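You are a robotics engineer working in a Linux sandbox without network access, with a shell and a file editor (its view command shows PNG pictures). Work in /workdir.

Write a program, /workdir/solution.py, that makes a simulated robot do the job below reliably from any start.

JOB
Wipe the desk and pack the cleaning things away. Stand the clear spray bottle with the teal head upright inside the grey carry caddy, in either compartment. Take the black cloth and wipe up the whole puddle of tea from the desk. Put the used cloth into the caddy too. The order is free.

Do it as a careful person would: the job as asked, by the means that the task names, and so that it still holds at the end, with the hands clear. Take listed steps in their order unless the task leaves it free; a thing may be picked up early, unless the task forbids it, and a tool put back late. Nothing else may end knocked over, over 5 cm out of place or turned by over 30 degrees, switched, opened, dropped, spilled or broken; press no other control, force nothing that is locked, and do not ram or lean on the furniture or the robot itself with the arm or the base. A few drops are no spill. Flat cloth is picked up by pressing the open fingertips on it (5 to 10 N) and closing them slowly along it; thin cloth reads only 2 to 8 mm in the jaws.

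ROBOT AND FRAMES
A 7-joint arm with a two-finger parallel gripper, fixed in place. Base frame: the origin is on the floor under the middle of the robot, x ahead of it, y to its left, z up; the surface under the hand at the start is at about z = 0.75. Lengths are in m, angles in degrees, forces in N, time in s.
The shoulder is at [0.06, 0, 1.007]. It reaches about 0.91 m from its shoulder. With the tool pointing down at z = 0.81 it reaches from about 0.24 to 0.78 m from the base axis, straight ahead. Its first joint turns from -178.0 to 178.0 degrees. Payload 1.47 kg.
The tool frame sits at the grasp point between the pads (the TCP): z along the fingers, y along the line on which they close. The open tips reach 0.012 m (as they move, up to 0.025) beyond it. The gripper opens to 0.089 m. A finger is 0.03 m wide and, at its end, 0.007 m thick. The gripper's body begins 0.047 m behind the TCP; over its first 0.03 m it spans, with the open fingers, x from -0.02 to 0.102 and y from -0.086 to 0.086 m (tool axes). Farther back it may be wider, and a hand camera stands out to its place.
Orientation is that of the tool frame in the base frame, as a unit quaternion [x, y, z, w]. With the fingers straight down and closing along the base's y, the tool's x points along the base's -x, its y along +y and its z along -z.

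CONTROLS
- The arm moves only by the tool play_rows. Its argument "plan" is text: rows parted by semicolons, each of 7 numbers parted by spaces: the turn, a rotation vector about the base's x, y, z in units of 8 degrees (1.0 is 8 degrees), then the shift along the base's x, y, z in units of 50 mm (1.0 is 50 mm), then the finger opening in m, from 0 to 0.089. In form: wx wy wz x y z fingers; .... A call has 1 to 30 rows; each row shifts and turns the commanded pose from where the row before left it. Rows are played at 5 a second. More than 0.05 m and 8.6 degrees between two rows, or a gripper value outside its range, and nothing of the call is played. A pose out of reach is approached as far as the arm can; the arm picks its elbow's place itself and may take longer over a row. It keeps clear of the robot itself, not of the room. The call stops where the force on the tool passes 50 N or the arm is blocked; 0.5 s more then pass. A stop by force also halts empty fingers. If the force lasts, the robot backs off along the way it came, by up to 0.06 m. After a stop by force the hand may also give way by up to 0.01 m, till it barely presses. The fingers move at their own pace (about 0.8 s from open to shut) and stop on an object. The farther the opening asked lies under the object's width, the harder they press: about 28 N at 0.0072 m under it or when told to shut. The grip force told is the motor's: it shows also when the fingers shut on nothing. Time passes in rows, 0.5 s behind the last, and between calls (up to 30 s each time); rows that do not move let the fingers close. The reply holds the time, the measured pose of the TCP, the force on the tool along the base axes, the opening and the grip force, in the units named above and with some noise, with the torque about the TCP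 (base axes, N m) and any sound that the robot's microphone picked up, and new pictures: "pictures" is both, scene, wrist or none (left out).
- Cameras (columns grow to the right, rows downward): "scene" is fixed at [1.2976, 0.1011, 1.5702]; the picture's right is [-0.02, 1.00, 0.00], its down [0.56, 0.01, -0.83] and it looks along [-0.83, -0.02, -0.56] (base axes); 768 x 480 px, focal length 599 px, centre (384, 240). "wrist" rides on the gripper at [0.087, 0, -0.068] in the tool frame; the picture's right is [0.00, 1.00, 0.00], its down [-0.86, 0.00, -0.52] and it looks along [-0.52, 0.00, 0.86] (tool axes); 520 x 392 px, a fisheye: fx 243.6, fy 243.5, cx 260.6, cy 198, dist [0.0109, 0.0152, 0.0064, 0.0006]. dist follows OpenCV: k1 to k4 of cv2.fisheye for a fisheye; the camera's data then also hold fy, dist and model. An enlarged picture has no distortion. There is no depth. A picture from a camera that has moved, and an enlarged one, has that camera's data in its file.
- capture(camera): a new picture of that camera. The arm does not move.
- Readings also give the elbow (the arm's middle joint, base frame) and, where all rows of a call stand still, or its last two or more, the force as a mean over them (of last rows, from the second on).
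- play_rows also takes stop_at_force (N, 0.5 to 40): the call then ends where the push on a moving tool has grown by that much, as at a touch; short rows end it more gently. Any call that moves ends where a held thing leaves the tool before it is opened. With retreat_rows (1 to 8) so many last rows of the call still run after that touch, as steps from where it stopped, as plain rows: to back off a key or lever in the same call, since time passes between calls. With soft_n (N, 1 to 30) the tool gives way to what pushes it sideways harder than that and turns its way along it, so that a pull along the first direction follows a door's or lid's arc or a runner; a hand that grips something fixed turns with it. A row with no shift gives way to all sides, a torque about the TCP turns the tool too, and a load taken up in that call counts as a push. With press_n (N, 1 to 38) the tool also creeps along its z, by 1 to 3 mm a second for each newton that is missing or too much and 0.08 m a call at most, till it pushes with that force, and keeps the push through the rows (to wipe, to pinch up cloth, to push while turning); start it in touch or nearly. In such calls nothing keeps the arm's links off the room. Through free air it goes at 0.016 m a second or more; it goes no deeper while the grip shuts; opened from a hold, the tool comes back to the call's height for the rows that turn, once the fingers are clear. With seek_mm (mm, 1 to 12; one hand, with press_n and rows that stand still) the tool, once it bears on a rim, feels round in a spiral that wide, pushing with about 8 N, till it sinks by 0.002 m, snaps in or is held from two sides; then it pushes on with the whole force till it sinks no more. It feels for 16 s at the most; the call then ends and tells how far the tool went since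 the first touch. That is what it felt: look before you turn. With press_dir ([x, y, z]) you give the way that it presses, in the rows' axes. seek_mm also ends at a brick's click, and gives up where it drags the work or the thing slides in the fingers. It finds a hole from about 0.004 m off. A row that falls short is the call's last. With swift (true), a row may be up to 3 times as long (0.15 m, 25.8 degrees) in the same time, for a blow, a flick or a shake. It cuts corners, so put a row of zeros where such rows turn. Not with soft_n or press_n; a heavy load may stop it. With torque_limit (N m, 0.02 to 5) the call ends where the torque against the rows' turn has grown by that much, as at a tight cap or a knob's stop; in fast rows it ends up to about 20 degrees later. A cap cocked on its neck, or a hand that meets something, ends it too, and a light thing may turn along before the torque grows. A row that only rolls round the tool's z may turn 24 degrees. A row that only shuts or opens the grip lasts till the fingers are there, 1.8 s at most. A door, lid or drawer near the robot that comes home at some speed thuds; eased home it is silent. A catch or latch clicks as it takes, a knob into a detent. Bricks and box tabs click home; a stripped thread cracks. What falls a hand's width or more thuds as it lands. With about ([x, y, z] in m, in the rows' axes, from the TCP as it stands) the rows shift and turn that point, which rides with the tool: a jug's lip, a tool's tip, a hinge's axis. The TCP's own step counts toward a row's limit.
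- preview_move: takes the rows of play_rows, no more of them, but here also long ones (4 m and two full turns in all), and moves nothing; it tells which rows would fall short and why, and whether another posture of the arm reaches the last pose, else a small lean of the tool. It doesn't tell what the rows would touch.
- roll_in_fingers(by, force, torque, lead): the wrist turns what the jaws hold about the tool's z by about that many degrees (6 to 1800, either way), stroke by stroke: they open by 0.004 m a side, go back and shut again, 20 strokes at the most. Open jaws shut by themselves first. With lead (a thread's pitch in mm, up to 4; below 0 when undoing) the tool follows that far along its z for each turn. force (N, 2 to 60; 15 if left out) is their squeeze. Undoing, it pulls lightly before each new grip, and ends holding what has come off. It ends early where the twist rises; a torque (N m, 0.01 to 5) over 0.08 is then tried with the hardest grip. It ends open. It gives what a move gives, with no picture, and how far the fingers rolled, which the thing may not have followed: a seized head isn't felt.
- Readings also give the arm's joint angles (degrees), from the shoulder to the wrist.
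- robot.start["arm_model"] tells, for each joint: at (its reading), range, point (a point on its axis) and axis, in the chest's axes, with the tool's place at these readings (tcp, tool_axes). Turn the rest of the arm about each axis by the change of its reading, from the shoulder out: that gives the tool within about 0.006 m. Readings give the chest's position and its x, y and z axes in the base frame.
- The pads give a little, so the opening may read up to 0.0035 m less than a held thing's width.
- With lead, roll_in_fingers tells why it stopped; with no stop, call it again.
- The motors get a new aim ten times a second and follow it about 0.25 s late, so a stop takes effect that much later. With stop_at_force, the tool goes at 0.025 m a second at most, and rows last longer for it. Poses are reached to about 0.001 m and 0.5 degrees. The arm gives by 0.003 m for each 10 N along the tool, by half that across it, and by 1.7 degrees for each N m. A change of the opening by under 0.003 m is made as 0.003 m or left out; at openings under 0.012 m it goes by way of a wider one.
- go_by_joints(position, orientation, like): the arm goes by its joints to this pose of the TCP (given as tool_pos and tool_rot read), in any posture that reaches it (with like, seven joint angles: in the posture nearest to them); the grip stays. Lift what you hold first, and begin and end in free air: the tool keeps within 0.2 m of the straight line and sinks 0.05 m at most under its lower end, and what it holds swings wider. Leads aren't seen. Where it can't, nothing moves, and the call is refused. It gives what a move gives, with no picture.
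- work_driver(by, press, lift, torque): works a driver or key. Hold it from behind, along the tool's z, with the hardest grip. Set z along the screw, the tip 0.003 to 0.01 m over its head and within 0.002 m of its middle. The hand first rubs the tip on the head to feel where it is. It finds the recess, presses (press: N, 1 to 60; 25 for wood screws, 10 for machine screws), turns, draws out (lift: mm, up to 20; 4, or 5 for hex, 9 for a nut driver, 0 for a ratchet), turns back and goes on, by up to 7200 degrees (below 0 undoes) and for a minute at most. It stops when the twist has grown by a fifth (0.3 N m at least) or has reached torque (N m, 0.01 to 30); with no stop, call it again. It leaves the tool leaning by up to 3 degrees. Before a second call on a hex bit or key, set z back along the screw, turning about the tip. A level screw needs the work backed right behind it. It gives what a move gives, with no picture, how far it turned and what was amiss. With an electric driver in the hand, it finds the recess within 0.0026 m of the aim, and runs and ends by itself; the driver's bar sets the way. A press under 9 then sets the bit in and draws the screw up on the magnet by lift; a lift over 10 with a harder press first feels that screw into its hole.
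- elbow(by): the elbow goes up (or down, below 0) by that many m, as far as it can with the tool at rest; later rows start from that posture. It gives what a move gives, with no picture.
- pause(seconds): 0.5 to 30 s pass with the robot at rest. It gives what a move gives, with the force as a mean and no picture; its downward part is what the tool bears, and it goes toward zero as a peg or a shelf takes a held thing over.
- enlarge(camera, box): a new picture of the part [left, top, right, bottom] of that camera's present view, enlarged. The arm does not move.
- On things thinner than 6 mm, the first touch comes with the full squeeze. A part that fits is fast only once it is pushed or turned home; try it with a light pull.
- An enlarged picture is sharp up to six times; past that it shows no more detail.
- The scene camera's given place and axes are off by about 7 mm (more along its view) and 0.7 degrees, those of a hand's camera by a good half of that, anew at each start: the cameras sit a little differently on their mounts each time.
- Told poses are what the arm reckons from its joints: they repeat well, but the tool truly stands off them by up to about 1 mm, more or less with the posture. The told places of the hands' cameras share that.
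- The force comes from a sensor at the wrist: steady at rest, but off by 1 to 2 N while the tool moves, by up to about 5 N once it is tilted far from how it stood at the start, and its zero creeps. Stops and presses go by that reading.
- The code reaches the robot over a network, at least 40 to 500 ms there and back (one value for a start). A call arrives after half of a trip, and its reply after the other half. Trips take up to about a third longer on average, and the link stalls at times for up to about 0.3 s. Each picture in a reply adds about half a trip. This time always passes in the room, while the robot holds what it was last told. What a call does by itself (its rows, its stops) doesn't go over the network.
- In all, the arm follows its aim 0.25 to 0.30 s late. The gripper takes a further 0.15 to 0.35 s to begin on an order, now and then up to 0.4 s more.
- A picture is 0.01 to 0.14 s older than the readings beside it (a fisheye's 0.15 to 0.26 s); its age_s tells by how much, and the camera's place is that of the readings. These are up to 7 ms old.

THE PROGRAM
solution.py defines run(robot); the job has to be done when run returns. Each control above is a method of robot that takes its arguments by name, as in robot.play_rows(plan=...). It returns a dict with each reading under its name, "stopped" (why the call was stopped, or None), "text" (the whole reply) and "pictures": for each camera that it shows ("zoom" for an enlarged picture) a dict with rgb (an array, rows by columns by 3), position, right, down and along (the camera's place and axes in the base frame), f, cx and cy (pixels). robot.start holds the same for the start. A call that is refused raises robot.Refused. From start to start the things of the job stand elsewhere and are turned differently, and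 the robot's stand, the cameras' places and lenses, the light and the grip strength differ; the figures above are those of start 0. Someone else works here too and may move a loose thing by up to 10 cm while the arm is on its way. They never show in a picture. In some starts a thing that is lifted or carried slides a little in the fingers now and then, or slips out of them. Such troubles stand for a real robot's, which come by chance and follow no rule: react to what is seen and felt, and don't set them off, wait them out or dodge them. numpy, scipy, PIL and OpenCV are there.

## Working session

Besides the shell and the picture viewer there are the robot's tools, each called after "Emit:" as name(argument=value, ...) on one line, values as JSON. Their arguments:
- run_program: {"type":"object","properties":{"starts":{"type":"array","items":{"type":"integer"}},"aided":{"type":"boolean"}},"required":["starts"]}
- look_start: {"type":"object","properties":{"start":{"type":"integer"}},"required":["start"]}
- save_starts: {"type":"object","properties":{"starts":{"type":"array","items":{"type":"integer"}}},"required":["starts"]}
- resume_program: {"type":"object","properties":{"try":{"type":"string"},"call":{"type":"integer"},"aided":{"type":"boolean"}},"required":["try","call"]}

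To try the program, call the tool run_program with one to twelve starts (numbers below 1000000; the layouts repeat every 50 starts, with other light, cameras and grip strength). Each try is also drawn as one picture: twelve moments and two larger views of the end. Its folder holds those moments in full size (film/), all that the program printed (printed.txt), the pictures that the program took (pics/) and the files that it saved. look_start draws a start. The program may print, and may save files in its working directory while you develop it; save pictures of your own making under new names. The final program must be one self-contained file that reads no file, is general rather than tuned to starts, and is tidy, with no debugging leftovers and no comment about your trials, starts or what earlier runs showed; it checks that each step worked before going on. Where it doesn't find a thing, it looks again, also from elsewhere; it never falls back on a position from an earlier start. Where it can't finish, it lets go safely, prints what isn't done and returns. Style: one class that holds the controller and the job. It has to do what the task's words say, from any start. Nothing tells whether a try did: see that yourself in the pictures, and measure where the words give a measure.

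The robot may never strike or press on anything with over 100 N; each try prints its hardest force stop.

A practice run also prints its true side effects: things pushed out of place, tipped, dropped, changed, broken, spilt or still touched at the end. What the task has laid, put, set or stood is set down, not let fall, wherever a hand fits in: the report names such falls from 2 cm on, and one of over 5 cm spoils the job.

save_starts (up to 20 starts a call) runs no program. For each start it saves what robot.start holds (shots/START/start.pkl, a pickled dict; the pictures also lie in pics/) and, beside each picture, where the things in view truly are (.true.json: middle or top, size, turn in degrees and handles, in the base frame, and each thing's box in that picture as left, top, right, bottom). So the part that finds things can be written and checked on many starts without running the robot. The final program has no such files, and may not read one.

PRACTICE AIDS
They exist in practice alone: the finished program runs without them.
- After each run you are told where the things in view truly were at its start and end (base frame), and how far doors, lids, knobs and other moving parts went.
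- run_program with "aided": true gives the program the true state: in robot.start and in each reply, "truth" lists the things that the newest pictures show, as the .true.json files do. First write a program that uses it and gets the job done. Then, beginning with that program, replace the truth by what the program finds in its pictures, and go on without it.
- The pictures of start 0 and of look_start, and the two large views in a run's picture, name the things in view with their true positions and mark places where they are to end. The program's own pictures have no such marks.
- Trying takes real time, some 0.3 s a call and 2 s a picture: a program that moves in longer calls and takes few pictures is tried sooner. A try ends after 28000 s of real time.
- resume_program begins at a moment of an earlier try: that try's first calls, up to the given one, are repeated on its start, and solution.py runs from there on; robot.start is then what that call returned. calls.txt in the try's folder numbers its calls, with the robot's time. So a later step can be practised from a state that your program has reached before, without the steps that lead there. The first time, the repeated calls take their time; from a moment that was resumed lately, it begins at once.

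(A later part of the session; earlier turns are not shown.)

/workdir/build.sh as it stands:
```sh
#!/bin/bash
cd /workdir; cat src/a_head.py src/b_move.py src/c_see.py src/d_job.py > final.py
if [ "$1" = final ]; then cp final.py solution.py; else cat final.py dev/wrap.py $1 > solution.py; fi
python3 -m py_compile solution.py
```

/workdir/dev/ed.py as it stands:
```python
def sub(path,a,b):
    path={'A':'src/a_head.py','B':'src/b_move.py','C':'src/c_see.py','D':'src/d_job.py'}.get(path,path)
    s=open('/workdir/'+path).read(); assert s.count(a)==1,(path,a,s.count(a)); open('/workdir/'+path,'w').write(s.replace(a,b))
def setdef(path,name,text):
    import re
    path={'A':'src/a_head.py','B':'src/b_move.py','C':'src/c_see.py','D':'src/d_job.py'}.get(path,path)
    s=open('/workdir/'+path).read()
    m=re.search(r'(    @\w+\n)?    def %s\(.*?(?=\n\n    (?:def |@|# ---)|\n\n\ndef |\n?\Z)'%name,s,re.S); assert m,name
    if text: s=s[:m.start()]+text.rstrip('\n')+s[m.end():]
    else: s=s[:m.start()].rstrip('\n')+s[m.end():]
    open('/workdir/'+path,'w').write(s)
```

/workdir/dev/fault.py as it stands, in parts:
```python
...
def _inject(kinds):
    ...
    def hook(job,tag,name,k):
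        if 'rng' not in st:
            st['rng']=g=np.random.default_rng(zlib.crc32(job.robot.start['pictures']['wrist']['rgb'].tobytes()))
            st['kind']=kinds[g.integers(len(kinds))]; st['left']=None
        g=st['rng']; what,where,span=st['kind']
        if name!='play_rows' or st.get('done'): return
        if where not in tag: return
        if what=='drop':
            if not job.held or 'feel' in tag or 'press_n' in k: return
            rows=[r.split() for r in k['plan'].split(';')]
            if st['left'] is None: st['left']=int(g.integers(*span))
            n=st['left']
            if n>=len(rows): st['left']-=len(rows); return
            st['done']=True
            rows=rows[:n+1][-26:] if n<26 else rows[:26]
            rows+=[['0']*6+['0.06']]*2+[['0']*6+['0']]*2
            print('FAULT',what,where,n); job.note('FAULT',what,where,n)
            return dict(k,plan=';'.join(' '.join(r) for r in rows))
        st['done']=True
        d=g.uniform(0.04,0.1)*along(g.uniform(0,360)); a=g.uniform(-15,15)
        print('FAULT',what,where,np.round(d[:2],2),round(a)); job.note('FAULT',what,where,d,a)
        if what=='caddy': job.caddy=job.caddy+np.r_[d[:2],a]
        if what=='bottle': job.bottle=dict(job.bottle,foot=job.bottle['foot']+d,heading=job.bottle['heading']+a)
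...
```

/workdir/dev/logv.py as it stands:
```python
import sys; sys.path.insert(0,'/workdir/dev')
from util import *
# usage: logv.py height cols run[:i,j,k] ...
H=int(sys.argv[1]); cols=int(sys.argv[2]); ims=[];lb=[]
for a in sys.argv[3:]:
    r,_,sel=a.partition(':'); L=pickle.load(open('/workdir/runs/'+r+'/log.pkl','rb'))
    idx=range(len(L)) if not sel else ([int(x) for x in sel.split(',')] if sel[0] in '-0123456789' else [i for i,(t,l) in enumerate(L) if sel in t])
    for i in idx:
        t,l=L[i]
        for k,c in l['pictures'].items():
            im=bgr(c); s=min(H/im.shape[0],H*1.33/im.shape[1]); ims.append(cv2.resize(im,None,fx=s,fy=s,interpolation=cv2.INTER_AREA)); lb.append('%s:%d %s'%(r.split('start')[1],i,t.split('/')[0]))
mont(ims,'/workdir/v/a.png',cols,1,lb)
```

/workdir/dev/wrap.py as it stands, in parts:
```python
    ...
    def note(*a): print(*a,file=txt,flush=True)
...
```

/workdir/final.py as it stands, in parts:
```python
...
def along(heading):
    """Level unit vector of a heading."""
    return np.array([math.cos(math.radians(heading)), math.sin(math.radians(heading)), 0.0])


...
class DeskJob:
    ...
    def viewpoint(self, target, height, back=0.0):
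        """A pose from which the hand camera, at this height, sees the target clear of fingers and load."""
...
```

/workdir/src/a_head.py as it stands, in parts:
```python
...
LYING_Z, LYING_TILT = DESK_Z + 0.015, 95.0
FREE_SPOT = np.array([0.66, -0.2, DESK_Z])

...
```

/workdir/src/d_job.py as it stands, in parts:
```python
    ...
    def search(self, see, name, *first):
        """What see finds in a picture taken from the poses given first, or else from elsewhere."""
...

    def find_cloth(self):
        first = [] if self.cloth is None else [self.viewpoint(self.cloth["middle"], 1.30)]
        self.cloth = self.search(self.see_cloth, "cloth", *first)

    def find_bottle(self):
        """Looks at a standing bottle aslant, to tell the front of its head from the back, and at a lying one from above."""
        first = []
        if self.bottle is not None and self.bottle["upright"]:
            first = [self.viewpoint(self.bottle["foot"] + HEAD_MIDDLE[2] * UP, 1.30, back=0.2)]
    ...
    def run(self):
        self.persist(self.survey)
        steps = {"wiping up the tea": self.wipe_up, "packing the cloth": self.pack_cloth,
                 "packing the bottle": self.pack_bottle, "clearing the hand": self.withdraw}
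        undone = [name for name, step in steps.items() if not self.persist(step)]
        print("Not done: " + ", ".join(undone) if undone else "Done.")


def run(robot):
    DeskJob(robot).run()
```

Emit:
resume_program(try="runs/014_start163", call=48, aided=true)

```text
start 163: the program ran to its end; ended at 293 s after 74 calls; force stops 0; side effects: none; picture: runs/023_start163/film.png
truly, at the start (base frame, m): spray bottle middle [0.764, 0.019, 0.85], turned -71.0 degrees; cleaning caddy middle [0.538, 0.248, 0.855], turned 1.0 degrees; cloth middle [0.521, -0.436, 0.752], its own corners [[0.39, -0.24, 0.751], [0.44, -0.254, 0.751], [0.745, -0.461, 0.751], [0.731, -0.378, 0.751]], 54% lying open
truly, at the end (base frame, m): spray bottle middle [0.546, 0.302, 0.854], turned 2.0 degrees; cleaning caddy middle [0.538, 0.248, 0.855], turned 1.0 degrees; cloth middle [0.533, 0.193, 0.784], its own corners [[0.472, 0.235, 0.757], [0.519, 0.196, 0.761], [0.609, 0.242, 0.755], [0.551, 0.214, 0.755]], 11% lying open; spray head middle [0.551, 0.302, 0.888], turned 2.0 degrees; spray nozzle middle [0.605, 0.304, 0.999], turned to 0.0 degrees (shut 0.0, open 90.0); spray trigger middle [0.582, 0.304, 0.964], turned to -0.0 degrees (shut 0.0, open 19.0)
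truly, parts that move: spray trigger turns from 0 (shut) to 19 (open) degrees: -0 at the start, -0 to -0 on the way, -0 at the end; spray nozzle turns from 0 (shut) to 90 (open) degrees: 0 at the start, 0 to 0 on the way, 0 at the end
```

Emit:
resume_program(try="runs/013_start163", call=48, aided=true)

```text
start 163: the program ran to its end; ended at 274 s after 63 calls; force stops 0; side effects: none; picture: runs/024_start163/film.png
truly, at the start (base frame, m): spray bottle middle [0.764, 0.019, 0.85], turned -71.0 degrees; cleaning caddy middle [0.538, 0.248, 0.855], turned 1.0 degrees; cloth middle [0.521, -0.436, 0.752], its own corners [[0.39, -0.24, 0.751], [0.44, -0.254, 0.751], [0.745, -0.461, 0.751], [0.731, -0.378, 0.751]], 54% lying open
truly, at the end (base frame, m): spray bottle middle [0.537, 0.302, 0.854], turned 3.0 degrees; cleaning caddy middle [0.538, 0.248, 0.855], turned 1.0 degrees; cloth middle [0.533, 0.188, 0.788], its own corners [[0.492, 0.24, 0.759], [0.493, 0.227, 0.755], [0.543, 0.217, 0.755], [0.501, 0.24, 0.755]], 11% lying open; spray head middle [0.542, 0.302, 0.888], turned 3.0 degrees; spray nozzle middle [0.596, 0.304, 0.999], turned to 2.9 degrees (shut 0.0, open 90.0); spray trigger middle [0.573, 0.303, 0.964], turned to -0.0 degrees (shut 0.0, open 19.0)
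truly, parts that move: spray nozzle turns from 0 (shut) to 90 (open) degrees: 0 at the start, 0 to 2.9 on the way, 2.9 at the end; spray trigger turns from 0 (shut) to 19 (open) degrees: -0 at the start, -0 to -0 on the way, -0 at the end
```

Emit:
resume_program(try="runs/013_start153", call=50, aided=true)

```text
start 153: the program ran to its end; ended at 379 s after 95 calls; force stops 0; side effects: none; picture: runs/025_start153/film.png
truly, at the start (base frame, m): spray bottle middle [0.764, 0.069, 0.85], turned -71.0 degrees; cleaning caddy middle [0.397, 0.314, 0.855], turned -146.0 degrees; cloth middle [0.521, -0.386, 0.752], its own corners [[0.391, -0.19, 0.751], [0.44, -0.204, 0.751], [0.745, -0.411, 0.751], [0.731, -0.328, 0.751]], 54% lying open
truly, at the end (base frame, m): spray bottle middle [0.399, 0.381, 0.854], turned 34.0 degrees; cleaning caddy middle [0.397, 0.314, 0.855], turned -146.0 degrees; cloth middle [0.429, 0.259, 0.79], its own corners [[0.353, 0.191, 0.755], [0.361, 0.191, 0.758], [0.408, 0.292, 0.755], [0.392, 0.296, 0.818]], 9% lying open
truly, parts that move: spray nozzle turns from 0 (shut) to 90 (open) degrees: 0 at the start, 0 to 0.2 on the way, 0.2 at the end; spray trigger turns from 0 (shut) to 19 (open) degrees: -0 at the start, -0 to -0 on the way, -0 at the end
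pack_bottle: the arm fell short of a pose
pack_bottle: the arm fell short of a pose
```

```bash
cd /workdir; for r in 023_start163 024_start163 025_start153; do grep "swing_upright/feel\|swing_upright/let" runs/$r/trace.txt | sed 's/_exp.pack_bottle.raise_bottle.lift_toppled_bottle.//' | cut -c1-120; done; grep -B3 "recover/unwind" runs/025_start153/trace.txt runs/019_start157/trace.txt | grep -v unwind | sed 's/.*_exp.//; s/ F .* q / q /' | cut -c1-200
```

```text
227.4 swing_upright/feel {'stop_at_force': 2.5} 0.660 -0.200 0.912 -18 33 -0 F [0.2, 0.3, -2.3] o 0.0344 19.8 T [-0.11, 
234.6 swing_upright/feel {'stop_at_force': 2.5} 0.661 -0.200 0.952 -19 82 0 F [0.8, 0.1, -0.7] o 0.0344 18.8 T [0.02, 0.
237.2 swing_upright/let_go/set_grip  0.660 -0.200 0.952 -19 82 0 F [0.6, 0.7, 0.0] o 0.0573 0.0 T [0.02, 0.04, -0.05] q 
206.2 swing_upright/feel {'stop_at_force': 2.5} 0.660 -0.200 0.927 -18 33 0 F [0.4, 0.2, -2.4] o 0.034 18.7 T [-0.1, -0.
213.8 swing_upright/feel {'stop_at_force': 2.5} 0.660 -0.201 0.954 -18 74 -0 F [0.3, -0.1, -0.7] o 0.034 19.0 T [0.01, 0
217.0 swing_upright/let_go/set_grip  0.660 -0.201 0.954 -18 74 -0 F [0.3, -0.3, -0.3] o 0.0573 0.1 T [0.01, 0.02, 0.0] q
238.2 swing_upright/feel {'stop_at_force': 2.5} 0.660 -0.200 0.871 -19 33 -0 F [0.3, 0.0, -0.6] o 0.0343 26.5 T [-0.07, 
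247.8 swing_upright/feel {'stop_at_force': 2.5} 0.660 -0.200 0.935 -19 98 -0 F [0.1, 0.1, -0.6] o 0.0343 26.4 T [0.02, -
251.2 swing_upright/let_go/set_grip  0.660 -0.200 0.935 -18 98 -0 F [-0.4, -0.1, 0.0] o 0.0567 0.1 T [0.01, -0.04, -0.02
pack_bottle/pick_bottle/travel/move  0.509 -0.106 1.177 27 37 -0 q [-67, 64, 132, 80, 112, -94, -176] elz 1.17  
pack_bottle/pick_bottle/travel/move  0.509 -0.106 1.177 27 37 -0 q [-67, 64, 132, 80, 112, -94, -175] elz 1.17  
recover  0.509 -0.106 1.177 27 37 -0 q [-67, 64, 132, 80, 112, -94, -175] elz 1.17  
--
pack_bottle/pick_bottle/travel/move  0.646 -0.266 1.070 67 45 0 q [-29, 55, -42, 32, 78, 116, -103] elz 1.14  
pack_bottle/pick_bottle/travel/move  0.647 -0.267 1.070 68 45 0 q [-35, 62, -39, 19, 80, 117, -98] elz 1.11  
recover  0.601 -0.248 1.149 67 45 0 q [-30, 44, -36, 38, 69, 120, -102] elz 1.19  
--
pack_bottle/pick_bottle/travel/move  0.630 -0.263 1.071 72 44 0 q [-36, 56, -24, 25, 63, 117, -104] elz 1.13  
pack_bottle/pick_bottle/travel/move  0.631 -0.263 1.071 72 44 0 q [-37, 58, -23, 22, 64, 117, -102] elz 1.12  
recover  0.586 -0.242 1.149 72 45 -0 q [-32, 42, -28, 39, 62, 120, -105] elz 1.20  
```

```bash
cd /workdir; sed -i 's/FREE_SPOT = np.array(\[0.66, -0.2, DESK_Z\])/FREE_SPOT = np.array([0.61, -0.2, DESK_Z])/' src/a_head.py; cp dev/fault.py v/f.py; echo "_inject([('drop','pinch/rise',(1,5)),('drop','pinch/rise',(5,13)),('drop','wipe/travel',(2,10)),('drop','wipe/rise',(3,12)),('drop','lower_cloth',(3,16)),('drop','lower_cloth',(10,24))])" >> v/f.py; ./build.sh v/f.py
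```

```text
(no output)
```

Emit:
run_program(starts=[200,203,206,209,212,215,218,221,224,227], aided=true)

```text
start 200: the program ran to its end; ended at 213 s after 80 calls; force stops 0; side effects: none; picture: runs/026_start200/film.png
truly, at the start (base frame, m): spray bottle middle [0.764, 0.119, 0.85], turned -71.0 degrees; cleaning caddy middle [0.606, 0.389, 0.855], turned -12.0 degrees; cloth middle [0.521, -0.336, 0.752], its own corners [[0.391, -0.14, 0.751], [0.44, -0.154, 0.751], [0.745, -0.361, 0.751], [0.731, -0.278, 0.751]], 54% lying open
truly, at the end (base frame, m): spray bottle middle [0.549, 0.453, 0.854], turned -11.0 degrees; cleaning caddy middle [0.606, 0.389, 0.855], turned -12.0 degrees; cloth middle [0.577, 0.326, 0.792], its own corners [[0.531, 0.398, 0.757], [0.61, 0.36, 0.757], [0.563, 0.331, 0.766], [0.559, 0.354, 0.758]], 8% lying open
truly, parts that move: spray nozzle turns from 0 (shut) to 90 (open) degrees: 0 at the start, 0 to 0 on the way, 0 at the end; spray trigger turns from 0 (shut) to 19 (open) degrees: -0 at the start, -0 to -0 on the way, -0 at the end
FAULT drop lower_cloth 3
pack_cloth: the cloth slipped out of the fingers
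Done.

start 203: the program ran to its end; ended at 244 s after 87 calls; force stops 0; side effects: none; picture: runs/026_start203/film.png
truly, at the start (base frame, m): spray bottle middle [0.764, 0.069, 0.85], turned -71.0 degrees; cleaning caddy middle [0.397, 0.314, 0.855], turned -146.0 degrees; cloth middle [0.521, -0.386, 0.752], its own corners [[0.391, -0.19, 0.751], [0.44, -0.204, 0.751], [0.745, -0.411, 0.751], [0.731, -0.328, 0.751]], 54% lying open
truly, at the end (base frame, m): spray bottle middle [0.412, 0.389, 0.854], turned 34.0 degrees; cleaning caddy middle [0.397, 0.314, 0.855], turned -146.0 degrees; cloth middle [0.437, 0.255, 0.789], its own corners [[0.39, 0.276, 0.755], [0.411, 0.244, 0.762], [0.441, 0.254, 0.755], [0.402, 0.274, 0.755]], 10% lying open
truly, parts that move: spray nozzle turns from 0 (shut) to 90 (open) degrees: 0 at the start, 0 to 0 on the way, 0 at the end; spray trigger turns from 0 (shut) to 19 (open) degrees: -0 at the start, -0 to -0 on the way, -0 at the end
FAULT drop wipe/rise 4
wipe_up: the cloth slipped out of the fingers
Done.

start 206: the program ran to its end; ended at 230 s after 82 calls; force stops 0; side effects: none; picture: runs/026_start206/film.png
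truly, at the start (base frame, m): spray bottle middle [0.814, 0.119, 0.85], turned -71.0 degrees; cleaning caddy middle [0.565, 0.481, 0.855], turned 64.0 degrees; cloth middle [0.571, -0.336, 0.752], its own corners [[0.441, -0.14, 0.751], [0.49, -0.154, 0.751], [0.795, -0.361, 0.751], [0.781, -0.278, 0.751]], 54% lying open
truly, at the end (base frame, m): spray bottle middle [0.615, 0.462, 0.854], turned 63.0 degrees; cleaning caddy middle [0.565, 0.481, 0.855], turned 64.0 degrees; cloth middle [0.52, 0.518, 0.784], its own corners [[0.467, 0.481, 0.755], [0.459, 0.48, 0.764], [0.536, 0.55, 0.755], [0.507, 0.498, 0.756]], 10% lying open
truly, parts that move: spray nozzle turns from 0 (shut) to 90 (open) degrees: 0 at the start, 0 to 0 on the way, 0 at the end; spray trigger turns from 0 (shut) to 19 (open) degrees: -0 at the start, -0 to -0 on the way, -0 at the end
FAULT drop lower_cloth 7
pack_cloth: the cloth slipped out of the fingers
Done.

start 209: the program ran to its end; ended at 192 s after 76 calls; force stops 0; side effects: none; picture: runs/026_start209/film.png
truly, at the start (base frame, m): spray bottle middle [0.764, 0.019, 0.85], turned -71.0 degrees; cleaning caddy middle [0.357, 0.325, 0.855], turned -83.0 degrees; cloth middle [0.521, -0.436, 0.752], its own corners [[0.39, -0.24, 0.751], [0.44, -0.254, 0.751], [0.745, -0.461, 0.751], [0.731, -0.378, 0.751]], 54% lying open
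truly, at the end (base frame, m): spray bottle middle [0.411, 0.331, 0.854], turned 96.0 degrees; cleaning caddy middle [0.357, 0.325, 0.855], turned -83.0 degrees; cloth middle [0.295, 0.314, 0.787], its own corners [[0.269, 0.174, 0.755], [0.287, 0.287, 0.755], [0.275, 0.326, 0.755], [0.285, 0.334, 0.755]], 12% lying open; spray head middle [0.41, 0.336, 0.888], turned 96.0 degrees
truly, parts that move: spray nozzle turns from 0 (shut) to 90 (open) degrees: 0 at the start, 0 to 0 on the way, 0 at the end; spray trigger turns from 0 (shut) to 19 (open) degrees: -0 at the start, -0 to -0 on the way, -0 at the end
FAULT drop pinch/rise 3
wipe_up: the cloth slipped out of the fingers
Done.

start 212: the program ran to its end; ended at 230 s after 84 calls; force stops 0; side effects: none; picture: runs/026_start212/film.png
truly, at the start (base frame, m): spray bottle middle [0.764, 0.119, 0.85], turned -71.0 degrees; cleaning caddy middle [0.4, 0.304, 0.855], turned -117.0 degrees; cloth middle [0.521, -0.336, 0.752], its own corners [[0.391, -0.14, 0.751], [0.44, -0.154, 0.751], [0.745, -0.361, 0.751], [0.731, -0.278, 0.751]], 54% lying open
truly, at the end (base frame, m): spray bottle middle [0.45, 0.286, 0.854], turned 64.0 degrees; cleaning caddy middle [0.4, 0.304, 0.855], turned -117.0 degrees; cloth middle [0.343, 0.333, 0.787], its own corners [[0.362, 0.334, 0.755], [0.353, 0.32, 0.765], [0.319, 0.338, 0.755], [0.325, 0.326, 0.768]], 9% lying open; spray head middle [0.453, 0.291, 0.888], turned 64.0 degrees; spray nozzle middle [0.476, 0.339, 0.999], turned to 0.0 degrees (shut 0.0, open 90.0); spray trigger middle [0.466, 0.319, 0.964], turned to -0.0 degrees (shut 0.0, open 19.0)
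truly, parts that move: spray nozzle turns from 0 (shut) to 90 (open) degrees: 0 at the start, 0 to 0 on the way, 0 at the end; spray trigger turns from 0 (shut) to 19 (open) degrees: -0 at the start, -0 to -0 on the way, -0 at the end
FAULT drop wipe/travel 8
wipe_up: the cloth slipped out of the fingers
Done.

start 215: the program ran to its end; ended at 221 s after 80 calls; force stops 0; side effects: none; picture: runs/026_start215/film.png
truly, at the start (base frame, m): spray bottle middle [0.764, 0.019, 0.85], turned -71.0 degrees; cleaning caddy middle [0.365, 0.263, 0.855], turned -12.0 degrees; cloth middle [0.521, -0.436, 0.752], its own corners [[0.39, -0.24, 0.751], [0.44, -0.254, 0.751], [0.745, -0.461, 0.751], [0.731, -0.378, 0.751]], 54% lying open
truly, at the end (base frame, m): spray bottle middle [0.382, 0.316, 0.854], turned -12.0 degrees; cleaning caddy middle [0.365, 0.263, 0.855], turned -12.0 degrees; cloth middle [0.363, 0.207, 0.782], its own corners [[0.29, 0.229, 0.755], [0.316, 0.221, 0.767], [0.378, 0.177, 0.755], [0.395, 0.224, 0.755]], 11% lying open; spray nozzle middle [0.44, 0.304, 0.999], turned to 0.0 degrees (shut 0.0, open 90.0); spray head middle [0.387, 0.315, 0.888], turned -12.0 degrees; spray trigger middle [0.417, 0.309, 0.964], turned to -0.0 degrees (shut 0.0, open 19.0)
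truly, parts that move: spray nozzle turns from 0 (shut) to 90 (open) degrees: 0 at the start, 0 to 0 on the way, 0 at the end; spray trigger turns from 0 (shut) to 19 (open) degrees: -0 at the start, -0 to -0 on the way, -0 at the end
FAULT drop pinch/rise 7
wipe_up: the cloth slipped out of the fingers
Done.

start 218: the program ran to its end; ended at 198 s after 81 calls; force stops 0; side effects: none; picture: runs/026_start218/film.png
truly, at the start (base frame, m): spray bottle middle [0.764, 0.069, 0.85], turned -71.0 degrees; cleaning caddy middle [0.588, 0.376, 0.855], turned -67.0 degrees; cloth middle [0.521, -0.386, 0.752], its own corners [[0.391, -0.19, 0.751], [0.44, -0.204, 0.751], [0.745, -0.411, 0.751], [0.731, -0.328, 0.751]], 54% lying open
truly, at the end (base frame, m): spray bottle middle [0.64, 0.394, 0.854], turned 89.0 degrees; cleaning caddy middle [0.588, 0.376, 0.855], turned -67.0 degrees; cloth middle [0.533, 0.339, 0.784], its own corners [[0.542, 0.336, 0.755], [0.54, 0.33, 0.773], [0.549, 0.353, 0.756], [0.543, 0.287, 0.756]], 12% lying open
truly, parts that move: spray nozzle turns from 0 (shut) to 90 (open) degrees: 0 at the start, 0 to 0 on the way, 0 at the end; spray trigger turns from 0 (shut) to 19 (open) degrees: -0 at the start, -0 to -0 on the way, -0 at the end
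FAULT drop pinch/rise 10
wipe_up: the cloth slipped out of the fingers
Done.

start 221: the program ran to its end; ended at 239 s after 90 calls; force stops 0; side effects: none; picture: runs/026_start221/film.png
truly, at the start (base frame, m): spray bottle middle [0.764, 0.019, 0.85], turned -71.0 degrees; cleaning caddy middle [0.363, 0.122, 0.855], turned 170.0 degrees; cloth middle [0.521, -0.436, 0.752], its own corners [[0.39, -0.24, 0.751], [0.44, -0.254, 0.751], [0.745, -0.461, 0.751], [0.731, -0.378, 0.751]], 54% lying open
truly, at the end (base frame, m): spray bottle middle [0.448, 0.165, 0.854], turned -9.0 degrees; cleaning caddy middle [0.363, 0.122, 0.855], turned 170.0 degrees; cloth middle [0.376, 0.057, 0.781], its own corners [[0.38, 0.026, 0.762], [0.372, 0.041, 0.761], [0.353, 0.031, 0.755], [0.376, 0.021, 0.755]], 8% lying open; spray nozzle middle [0.507, 0.155, 0.999], turned to 0.0 degrees (shut 0.0, open 90.0); spray head middle [0.453, 0.164, 0.888], turned -9.0 degrees; spray trigger middle [0.484, 0.159, 0.964], turned to -0.0 degrees (shut 0.0, open 19.0)
truly, parts that move: spray nozzle turns from 0 (shut) to 90 (open) degrees: 0 at the start, 0 to 0 on the way, 0 at the end; spray trigger turns from 0 (shut) to 19 (open) degrees: -0 at the start, -0 to -0 on the way, -0 at the end
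FAULT drop wipe/rise 8
wipe_up: the cloth slipped out of the fingers
Done.

start 224: the program ran to its end; ended at 259 s after 92 calls; force stops 0; side effects: none; picture: runs/026_start224/film.png
truly, at the start (base frame, m): spray bottle middle [0.814, 0.019, 0.85], turned -71.0 degrees; cleaning caddy middle [0.608, 0.403, 0.855], turned -86.0 degrees; cloth middle [0.571, -0.436, 0.752], its own corners [[0.44, -0.24, 0.751], [0.49, -0.254, 0.751], [0.795, -0.461, 0.751], [0.781, -0.378, 0.751]], 54% lying open
truly, at the end (base frame, m): spray bottle middle [0.667, 0.333, 0.854], turned 94.0 degrees; cleaning caddy middle [0.608, 0.403, 0.855], turned -86.0 degrees; cloth middle [0.553, 0.419, 0.78], its own corners [[0.537, 0.41, 0.765], [0.548, 0.378, 0.765], [0.512, 0.319, 0.755], [0.574, 0.365, 0.755]], 9% lying open
truly, parts that move: spray nozzle turns from 0 (shut) to 90 (open) degrees: 0 at the start, 0 to 0 on the way, 0 at the end; spray trigger turns from 0 (shut) to 19 (open) degrees: -0 at the start, -0 to -0 on the way, -0 at the end
FAULT drop lower_cloth 15
pack_cloth: the cloth slipped out of the fingers
Done.

start 227: the program ran to its end; ended at 195 s after 79 calls; force stops 0; side effects: none; picture: runs/026_start227/film.png
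truly, at the start (base frame, m): spray bottle middle [0.814, 0.069, 0.85], turned -71.0 degrees; cleaning caddy middle [0.536, 0.398, 0.855], turned 165.0 degrees; cloth middle [0.571, -0.386, 0.752], its own corners [[0.441, -0.19, 0.751], [0.49, -0.204, 0.751], [0.795, -0.411, 0.751], [0.781, -0.328, 0.751]], 54% lying open
truly, at the end (base frame, m): spray bottle middle [0.555, 0.453, 0.854], turned -15.0 degrees; cleaning caddy middle [0.536, 0.398, 0.855], turned 165.0 degrees; cloth middle [0.513, 0.336, 0.784], its own corners [[0.515, 0.338, 0.755], [0.483, 0.34, 0.755], [0.546, 0.329, 0.755], [0.524, 0.329, 0.755]], 11% lying open
truly, parts that move: spray nozzle turns from 0 (shut) to 90 (open) degrees: 0 at the start, 0 to 0 on the way, 0 at the end; spray trigger turns from 0 (shut) to 19 (open) degrees: -0 at the start, -0 to -0 on the way, -0 at the end
FAULT drop pinch/rise 10
wipe_up: the cloth slipped out of the fingers
Done.
```

```bash
cd /workdir; grep -H "pinch_on_caddy" runs/026_*/trace.txt | cut -c1-140; python3 - <<'E'
import pickle,glob,subprocess,os
a=[]
for d in sorted(glob.glob('runs/026_*')):
    L=pickle.load(open(d+'/log.pkl','rb')); idx=[i for i,(t,l) in enumerate(L) if 'find_cloth' in t]
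    a.append('%s:%d'%(os.path.basename(d),idx[-1]))
subprocess.run(['python3','dev/logv.py','300','4']+a)
E
```

```text
runs/026_start203/trace.txt:    pinch_on_caddy None
runs/026_start212/trace.txt:    pinch_on_caddy None
runs/026_start221/trace.txt:    pinch_on_caddy None
runs/026_start224/trace.txt:    pinch_on_caddy None
```

View /workdir/v/a.png

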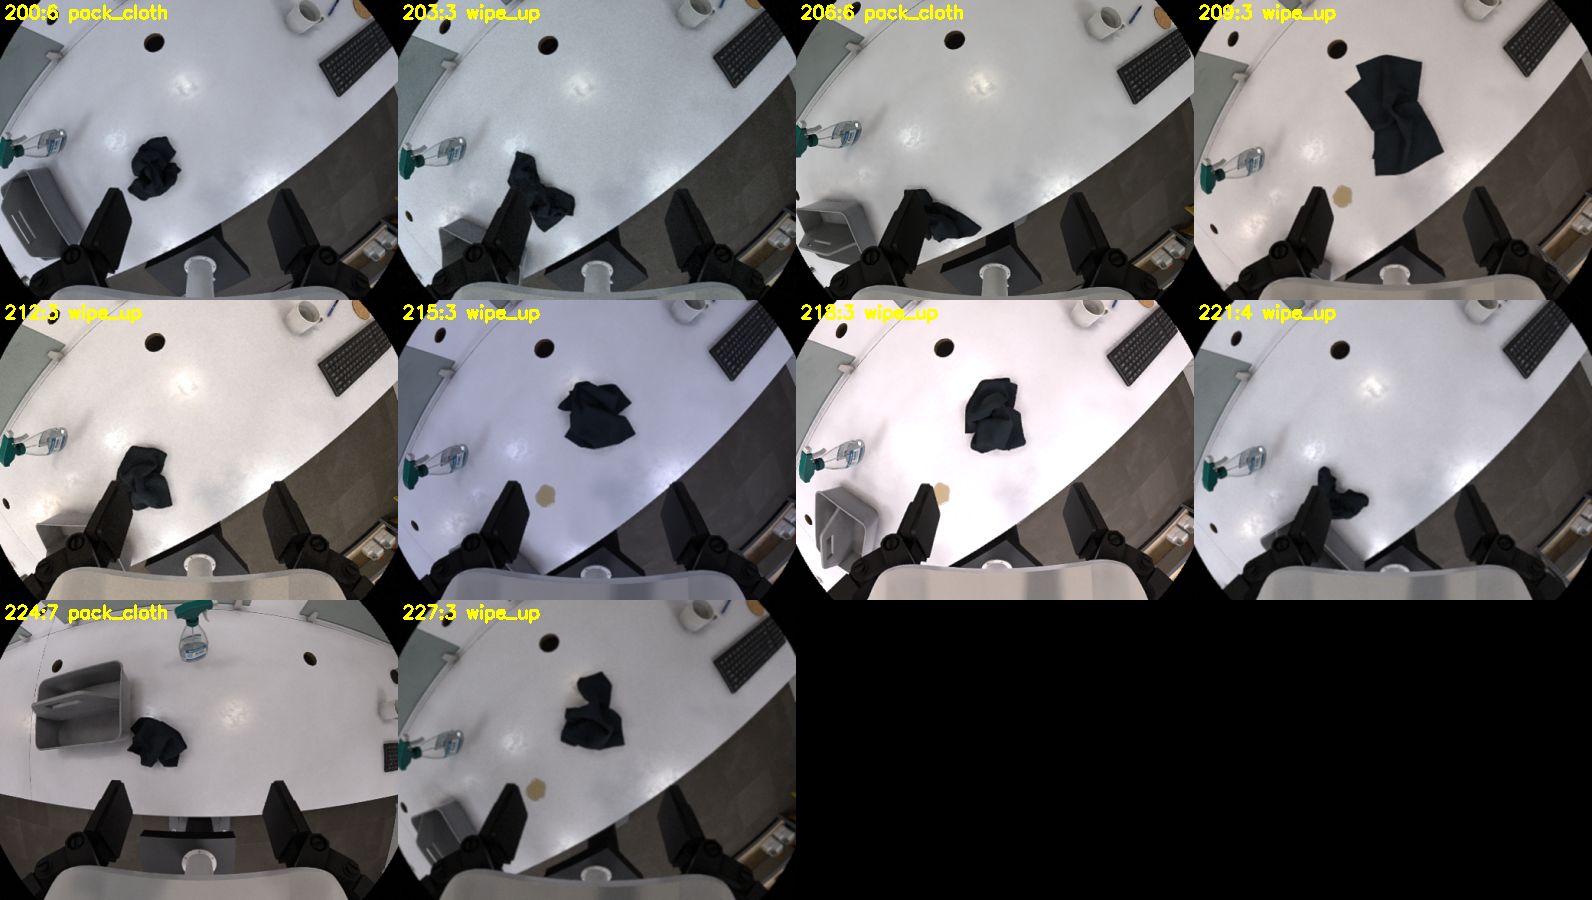

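```bash
cd /workdir/dev; cat > e.py <<'E'
from ed import *
setdef('D','find_cloth','''    def find_cloth(self):
        """Looks at the cloth from above, and once more if it wasn't where it was last seen."""
        for _ in range(2):
            first = [] if self.cloth is None else [self.viewpoint(self.cloth["middle"], 1.30)]
            before, self.cloth = self.cloth, self.search(self.see_cloth, "cloth", *first)
            if before is not None and np.linalg.norm(self.cloth["middle"] - before["middle"]) < 0.05:
                return
''')
s=open('fault.py').read()
s=s.replace("""        st['done']=True
        d=g""","""        if what=='toss':
            st['done']=True; d=g.uniform(*span)*along(job.caddy[2]+g.choice([90,-90])+g.uniform(-30,30))/0.05/3
            rows=[['0','0','0','%.3f'%d[0],'%.3f'%d[1],'0','0']]*3+[['0']*7]*4+[['0']*6+['0.06']]*3+[['0']*6+['0']]*2
            print('FAULT',what,where,np.round(d*0.15,2)); job.note('FAULT',what,where)
            return dict(k,plan=';'.join(' '.join(r) for r in rows))
        st['done']=True
        d=g""")
s=s.replace("""        if what=='caddy':""","""        if what=='cloth':
            old=job.see_cloth
            def once(v):
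                job.see_cloth=old; c=old(v); return dict(c,points=c['points']+d,middle=c['middle']+d)
            job.see_cloth=once; job.cloth=dict(job.cloth,middle=job.cloth['middle']+d)
        if what=='caddy':""")
open('fault.py','w').write(s)
E
python3 e.py; cd ..; cp dev/fault.py v/f.py; echo "_inject([('toss','lower_cloth/move',(0.03,0.08))])" >> v/f.py; ./build.sh v/f.py
```

```text
(no output)
```

Emit:
run_program(starts=[201,204,207,210,213,216], aided=true)

```text
start 201: the program ran to its end; ended at 143 s after 64 calls; force stops 0; side effects: none; picture: runs/027_start201/film.png
truly, at the start (base frame, m): spray bottle middle [0.814, 0.069, 0.85], turned -71.0 degrees; cleaning caddy middle [0.484, 0.316, 0.855], turned -116.0 degrees; cloth middle [0.571, -0.386, 0.752], its own corners [[0.441, -0.19, 0.751], [0.49, -0.204, 0.751], [0.795, -0.411, 0.751], [0.781, -0.328, 0.751]], 54% lying open
truly, at the end (base frame, m): spray bottle middle [0.536, 0.295, 0.854], turned 64.0 degrees; cleaning caddy middle [0.484, 0.316, 0.855], turned -116.0 degrees; cloth middle [0.434, 0.377, 0.786], its own corners [[0.403, 0.337, 0.755], [0.417, 0.366, 0.755], [0.456, 0.433, 0.755], [0.43, 0.424, 0.755]], 11% lying open; spray head middle [0.539, 0.3, 0.888], turned 64.0 degrees
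truly, parts that move: spray nozzle turns from 0 (shut) to 90 (open) degrees: 0 at the start, 0 to 0 on the way, 0 at the end; spray trigger turns from 0 (shut) to 19 (open) degrees: -0 at the start, -0 to -0 on the way, -0 at the end
FAULT toss lower_cloth/move [0.05 0.   0.  ]
pack_cloth: the cloth slipped out of the fingers
Done.

start 204: the program ran to its end; ended at 158 s after 65 calls; force stops 0; side effects: none; picture: runs/027_start204/film.png
truly, at the start (base frame, m): spray bottle middle [0.764, 0.119, 0.85], turned -71.0 degrees; cleaning caddy middle [0.425, 0.456, 0.855], turned 148.0 degrees; cloth middle [0.521, -0.335, 0.752], its own corners [[0.391, -0.14, 0.751], [0.44, -0.154, 0.751], [0.745, -0.36, 0.751], [0.731, -0.278, 0.751]], 54% lying open
truly, at the end (base frame, m): spray bottle middle [0.455, 0.5, 0.854], turned -18.0 degrees; cleaning caddy middle [0.425, 0.456, 0.855], turned 148.0 degrees; cloth middle [0.404, 0.396, 0.782], its own corners [[0.369, 0.469, 0.757], [0.375, 0.471, 0.761], [0.433, 0.443, 0.778], [0.503, 0.378, 0.775]], 12% lying open
truly, parts that move: spray nozzle turns from 0 (shut) to 90 (open) degrees: 0 at the start, 0 to 0 on the way, 0 at the end; spray trigger turns from 0 (shut) to 19 (open) degrees: -0 at the start, -0 to -0 on the way, -0 at the end
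FAULT toss lower_cloth/move [0.03 0.04 0.  ]
pack_cloth: the cloth slipped out of the fingers
Done.

start 207: the program ran to its end; ended at 183 s after 79 calls; force stops 0; side effects: none; picture: runs/027_start207/film.png
truly, at the start (base frame, m): spray bottle middle [0.814, 0.119, 0.85], turned -71.0 degrees; cleaning caddy middle [0.487, 0.473, 0.855], turned 117.0 degrees; cloth middle [0.571, -0.336, 0.752], its own corners [[0.441, -0.14, 0.751], [0.49, -0.154, 0.751], [0.795, -0.361, 0.751], [0.781, -0.278, 0.751]], 54% lying open
truly, at the end (base frame, m): spray bottle middle [0.541, 0.487, 0.854], turned 113.0 degrees; cleaning caddy middle [0.487, 0.473, 0.855], turned 117.0 degrees; cloth middle [0.417, 0.428, 0.791], its own corners [[0.405, 0.315, 0.809], [0.385, 0.362, 0.83], [0.395, 0.463, 0.818], [0.354, 0.468, 0.852]], 14% lying open
truly, parts that move: spray trigger turns from 0 (shut) to 19 (open) degrees: -0 at the start, -0 to -0 on the way, -0 at the end; spray nozzle turns from 0 (shut) to 90 (open) degrees: 0 at the start, 0 to 0 on the way, 0 at the end
FAULT toss lower_cloth/move [-0.03 -0.01  0.  ]
pack_cloth: the cloth slipped out of the fingers
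Done.

start 210: the program ran to its end; ended at 145 s after 60 calls; force stops 0; side effects: none; picture: runs/027_start210/film.png
truly, at the start (base frame, m): spray bottle middle [0.814, 0.069, 0.85], turned -71.0 degrees; cleaning caddy middle [0.441, 0.412, 0.855], turned -108.0 degrees; cloth middle [0.571, -0.385, 0.752], its own corners [[0.441, -0.19, 0.751], [0.49, -0.204, 0.751], [0.795, -0.41, 0.751], [0.781, -0.328, 0.751]], 54% lying open
truly, at the end (base frame, m): spray bottle middle [0.488, 0.399, 0.854], turned 72.0 degrees; cleaning caddy middle [0.441, 0.412, 0.855], turned -108.0 degrees; cloth middle [0.385, 0.441, 0.782], its own corners [[0.337, 0.377, 0.755], [0.368, 0.406, 0.755], [0.349, 0.464, 0.773], [0.329, 0.435, 0.816]], 11% lying open
truly, parts that move: spray nozzle turns from 0 (shut) to 90 (open) degrees: 0 at the start, 0 to 0 on the way, 0 at the end; spray trigger turns from 0 (shut) to 19 (open) degrees: -0 at the start, -0 to -0 on the way, -0 at the end
FAULT toss lower_cloth/move [ 0.03 -0.01  0.  ]
pack_cloth: the cloth slipped out of the fingers
Done.

start 213: the program ran to its end; ended at 154 s after 61 calls; force stops 0; side effects: none; picture: runs/027_start213/film.png
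truly, at the start (base frame, m): spray bottle middle [0.764, 0.019, 0.85], turned -71.0 degrees; cleaning caddy middle [0.538, 0.248, 0.855], turned 1.0 degrees; cloth middle [0.521, -0.436, 0.752], its own corners [[0.39, -0.24, 0.751], [0.44, -0.254, 0.751], [0.745, -0.461, 0.751], [0.731, -0.378, 0.751]], 54% lying open
truly, at the end (base frame, m): spray bottle middle [0.537, 0.3, 0.854], turned 2.0 degrees; cleaning caddy middle [0.538, 0.248, 0.855], turned 1.0 degrees; cloth middle [0.568, 0.174, 0.787], its own corners [[0.527, 0.239, 0.76], [0.56, 0.219, 0.755], [0.519, 0.205, 0.779], [0.498, 0.196, 0.794]], 10% lying open; spray head middle [0.541, 0.301, 0.888], turned 2.0 degrees; spray nozzle middle [0.596, 0.302, 0.999], turned to 0.0 degrees (shut 0.0, open 90.0); spray trigger middle [0.573, 0.301, 0.964], turned to -0.0 degrees (shut 0.0, open 19.0)
truly, parts that move: spray nozzle turns from 0 (shut) to 90 (open) degrees: 0 at the start, 0 to 0 on the way, 0 at the end; spray trigger turns from 0 (shut) to 19 (open) degrees: -0 at the start, -0 to -0 on the way, -0 at the end
FAULT toss lower_cloth/move [0.02 0.05 0.  ]
pack_cloth: the cloth slipped out of the fingers
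Done.

start 216: the program ran to its end; ended at 153 s after 63 calls; force stops 0; side effects: none; picture: runs/027_start216/film.png
truly, at the start (base frame, m): spray bottle middle [0.764, 0.069, 0.85], turned -71.0 degrees; cleaning caddy middle [0.432, 0.472, 0.855], turned -72.0 degrees; cloth middle [0.521, -0.386, 0.752], its own corners [[0.391, -0.19, 0.751], [0.44, -0.204, 0.751], [0.745, -0.411, 0.751], [0.731, -0.328, 0.751]], 54% lying open
truly, at the end (base frame, m): spray bottle middle [0.483, 0.495, 0.854], turned 109.0 degrees; cleaning caddy middle [0.432, 0.472, 0.855], turned -72.0 degrees; cloth middle [0.363, 0.473, 0.78], its own corners [[0.344, 0.384, 0.76], [0.378, 0.413, 0.756], [0.336, 0.476, 0.755], [0.369, 0.438, 0.756]], 13% lying open
truly, parts that move: spray nozzle turns from 0 (shut) to 90 (open) degrees: 0 at the start, 0 to 0 on the way, 0 at the end; spray trigger turns from 0 (shut) to 19 (open) degrees: -0 at the start, -0 to -0 on the way, -0 at the end
FAULT toss lower_cloth/move [0.03 0.01 0.  ]
pack_cloth: the cloth slipped out of the fingers
Done.
```

```bash
cd /workdir && ls && cat build.sh && wc -l src/*.py && cat src/a_head.py
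```

```text
__pycache__
build.sh
dev
final.py
mont.py
pics
runs
shots
solution.py
src
src_v1
start0
v
#!/bin/bash
cd /workdir; cat src/a_head.py src/b_move.py src/c_see.py src/d_job.py > final.py
if [ "$1" = final ]; then cp final.py solution.py; else cat final.py dev/wrap.py $1 > solution.py; fi
python3 -m py_compile solution.py
   99 src/a_head.py
  218 src/b_move.py
  304 src/c_see.py
  480 src/d_job.py
 1101 total
"""Wipe up the tea with the cloth, then pack the cloth and the spray bottle into the caddy.

A pose is (x, y, z, heading, pitch, roll) in metres and degrees. At zero pitch and roll the
fingers point down with the hand camera on the side of the heading; pitch swings the fingers
toward the heading and roll swings them to its left.
"""
import itertools
import math

import cv2
import numpy as np
from scipy import ndimage, optimize, spatial
from scipy.spatial.transform import Rotation

UP = np.array([0.0, 0.0, 1.0])
DESK_Z, DESK_EDGE = 0.75, 0.24
WORK_AREA = ((0.10, 1.02), (-0.80, 0.90))

SHOULDER = np.array([0.06, 0.0, 1.007])
ARM_SPAN = 0.648
WRIST_BACK, WRIST_ASIDE = 0.247, 0.076
OPEN, COLLAR_OPENING, SHUT = 0.089, 0.057, 0.0
EASY_POSTURE = [0.0, -41.0, 0.0, 117.0, 0.0, 72.0, 0.0]
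SURVEY_POSES = np.array([(0.42, 0.0, 1.25, 0.0, 32.0, 0.0), (0.36, 0.28, 1.25, 45.0, 30.0, 0.0),
                         (0.36, -0.28, 1.25, -45.0, 30.0, 0.0), (0.58, 0.0, 1.25, 0.0, 45.0, 0.0)])

CADDY_HALF = np.array([0.18, 0.13])
CADDY_CORNER = 0.035
RIM_Z, HANDLE_Z = DESK_Z + 0.11, DESK_Z + 0.21
HANDLE_HALF = 0.115

# The teal parts of the bottle, about its foot: x toward the nozzle, z along the bottle.
HEAD_PROFILES = (
    ((-0.042, 0.230), (-0.038, 0.249), (-0.010, 0.256), (0.052, 0.254), (0.052, 0.236), (0.020, 0.229)),
    ((-0.035, 0.229), (-0.020, 0.215), (0.014, 0.215), (0.021, 0.229)),
)
HEAD_WIDTH = 0.025
NECK_RINGS = ((0.0115, 0.203, 0.215), (0.017, 0.182, 0.203))
HEAD_MIDDLE = np.array([0.002, 0.0, 0.232])
HEAD_GRIP_Z, COLLAR_Z = 0.236, 0.192
BODY_HALF_DEPTH = 0.024
LYING_Z, LYING_TILT = DESK_Z + 0.015, 95.0
FREE_SPOT = np.array([0.61, -0.2, DESK_Z])

# What the hand may hold, as balls (drop below the grasp point, radius), and the openings at which it is held.
LOADS = {None: (), "cloth": ((0.06, 0.04), (0.13, 0.07)), "bottle": ((0.07, 0.045), (0.13, 0.05), (0.195, 0.055)),
         "toppled bottle": ((0.03, 0.18),)}
HELD_OPENINGS = {"cloth": (0.001, 0.045), "bottle": (0.017, 0.038), "toppled bottle": (0.02, 0.045)}
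CLOTH_HANG = 0.22
ATTEMPTS = 5


def along(heading):
    """Level unit vector of a heading."""
    return np.array([math.cos(math.radians(heading)), math.sin(math.radians(heading)), 0.0])


def heading_of(vector):
    return math.degrees(math.atan2(vector[1], vector[0]))


def wrap(angle):
    return (angle + 180.0) % 360.0 - 180.0


def turn(axis, angle):
    return Rotation.from_rotvec(np.asarray(axis, float) * angle, degrees=True).as_matrix()


def axes_of(pose):
    """The tool's axes at a pose, as the columns of a matrix."""
    swing = Rotation.from_rotvec([pose[5], -pose[4], 0.0], degrees=True).as_matrix()
    return turn(UP, pose[3]) @ swing @ np.diag([1.0, -1.0, -1.0])


def pose_at(point, heading, pitch=0.0, roll=0.0):
    return np.array([point[0], point[1], point[2], heading, pitch, roll], float)


def shifted(pose, shift):
    return pose + np.r_[shift, 0.0, 0.0, 0.0]


def at_height(pose, z):
    return np.r_[pose[:2], z, pose[3:]]


def backed(pose, distance):
    """The pose drawn back along the fingers."""
    return shifted(pose, -distance * axes_of(pose)[:, 2])


def box(xs, ys, zs):
    return np.array(list(itertools.product(xs, ys, zs)), float)


class DeskJob:
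    """Controller and job in one. A step that goes wrong raises RuntimeError."""
```

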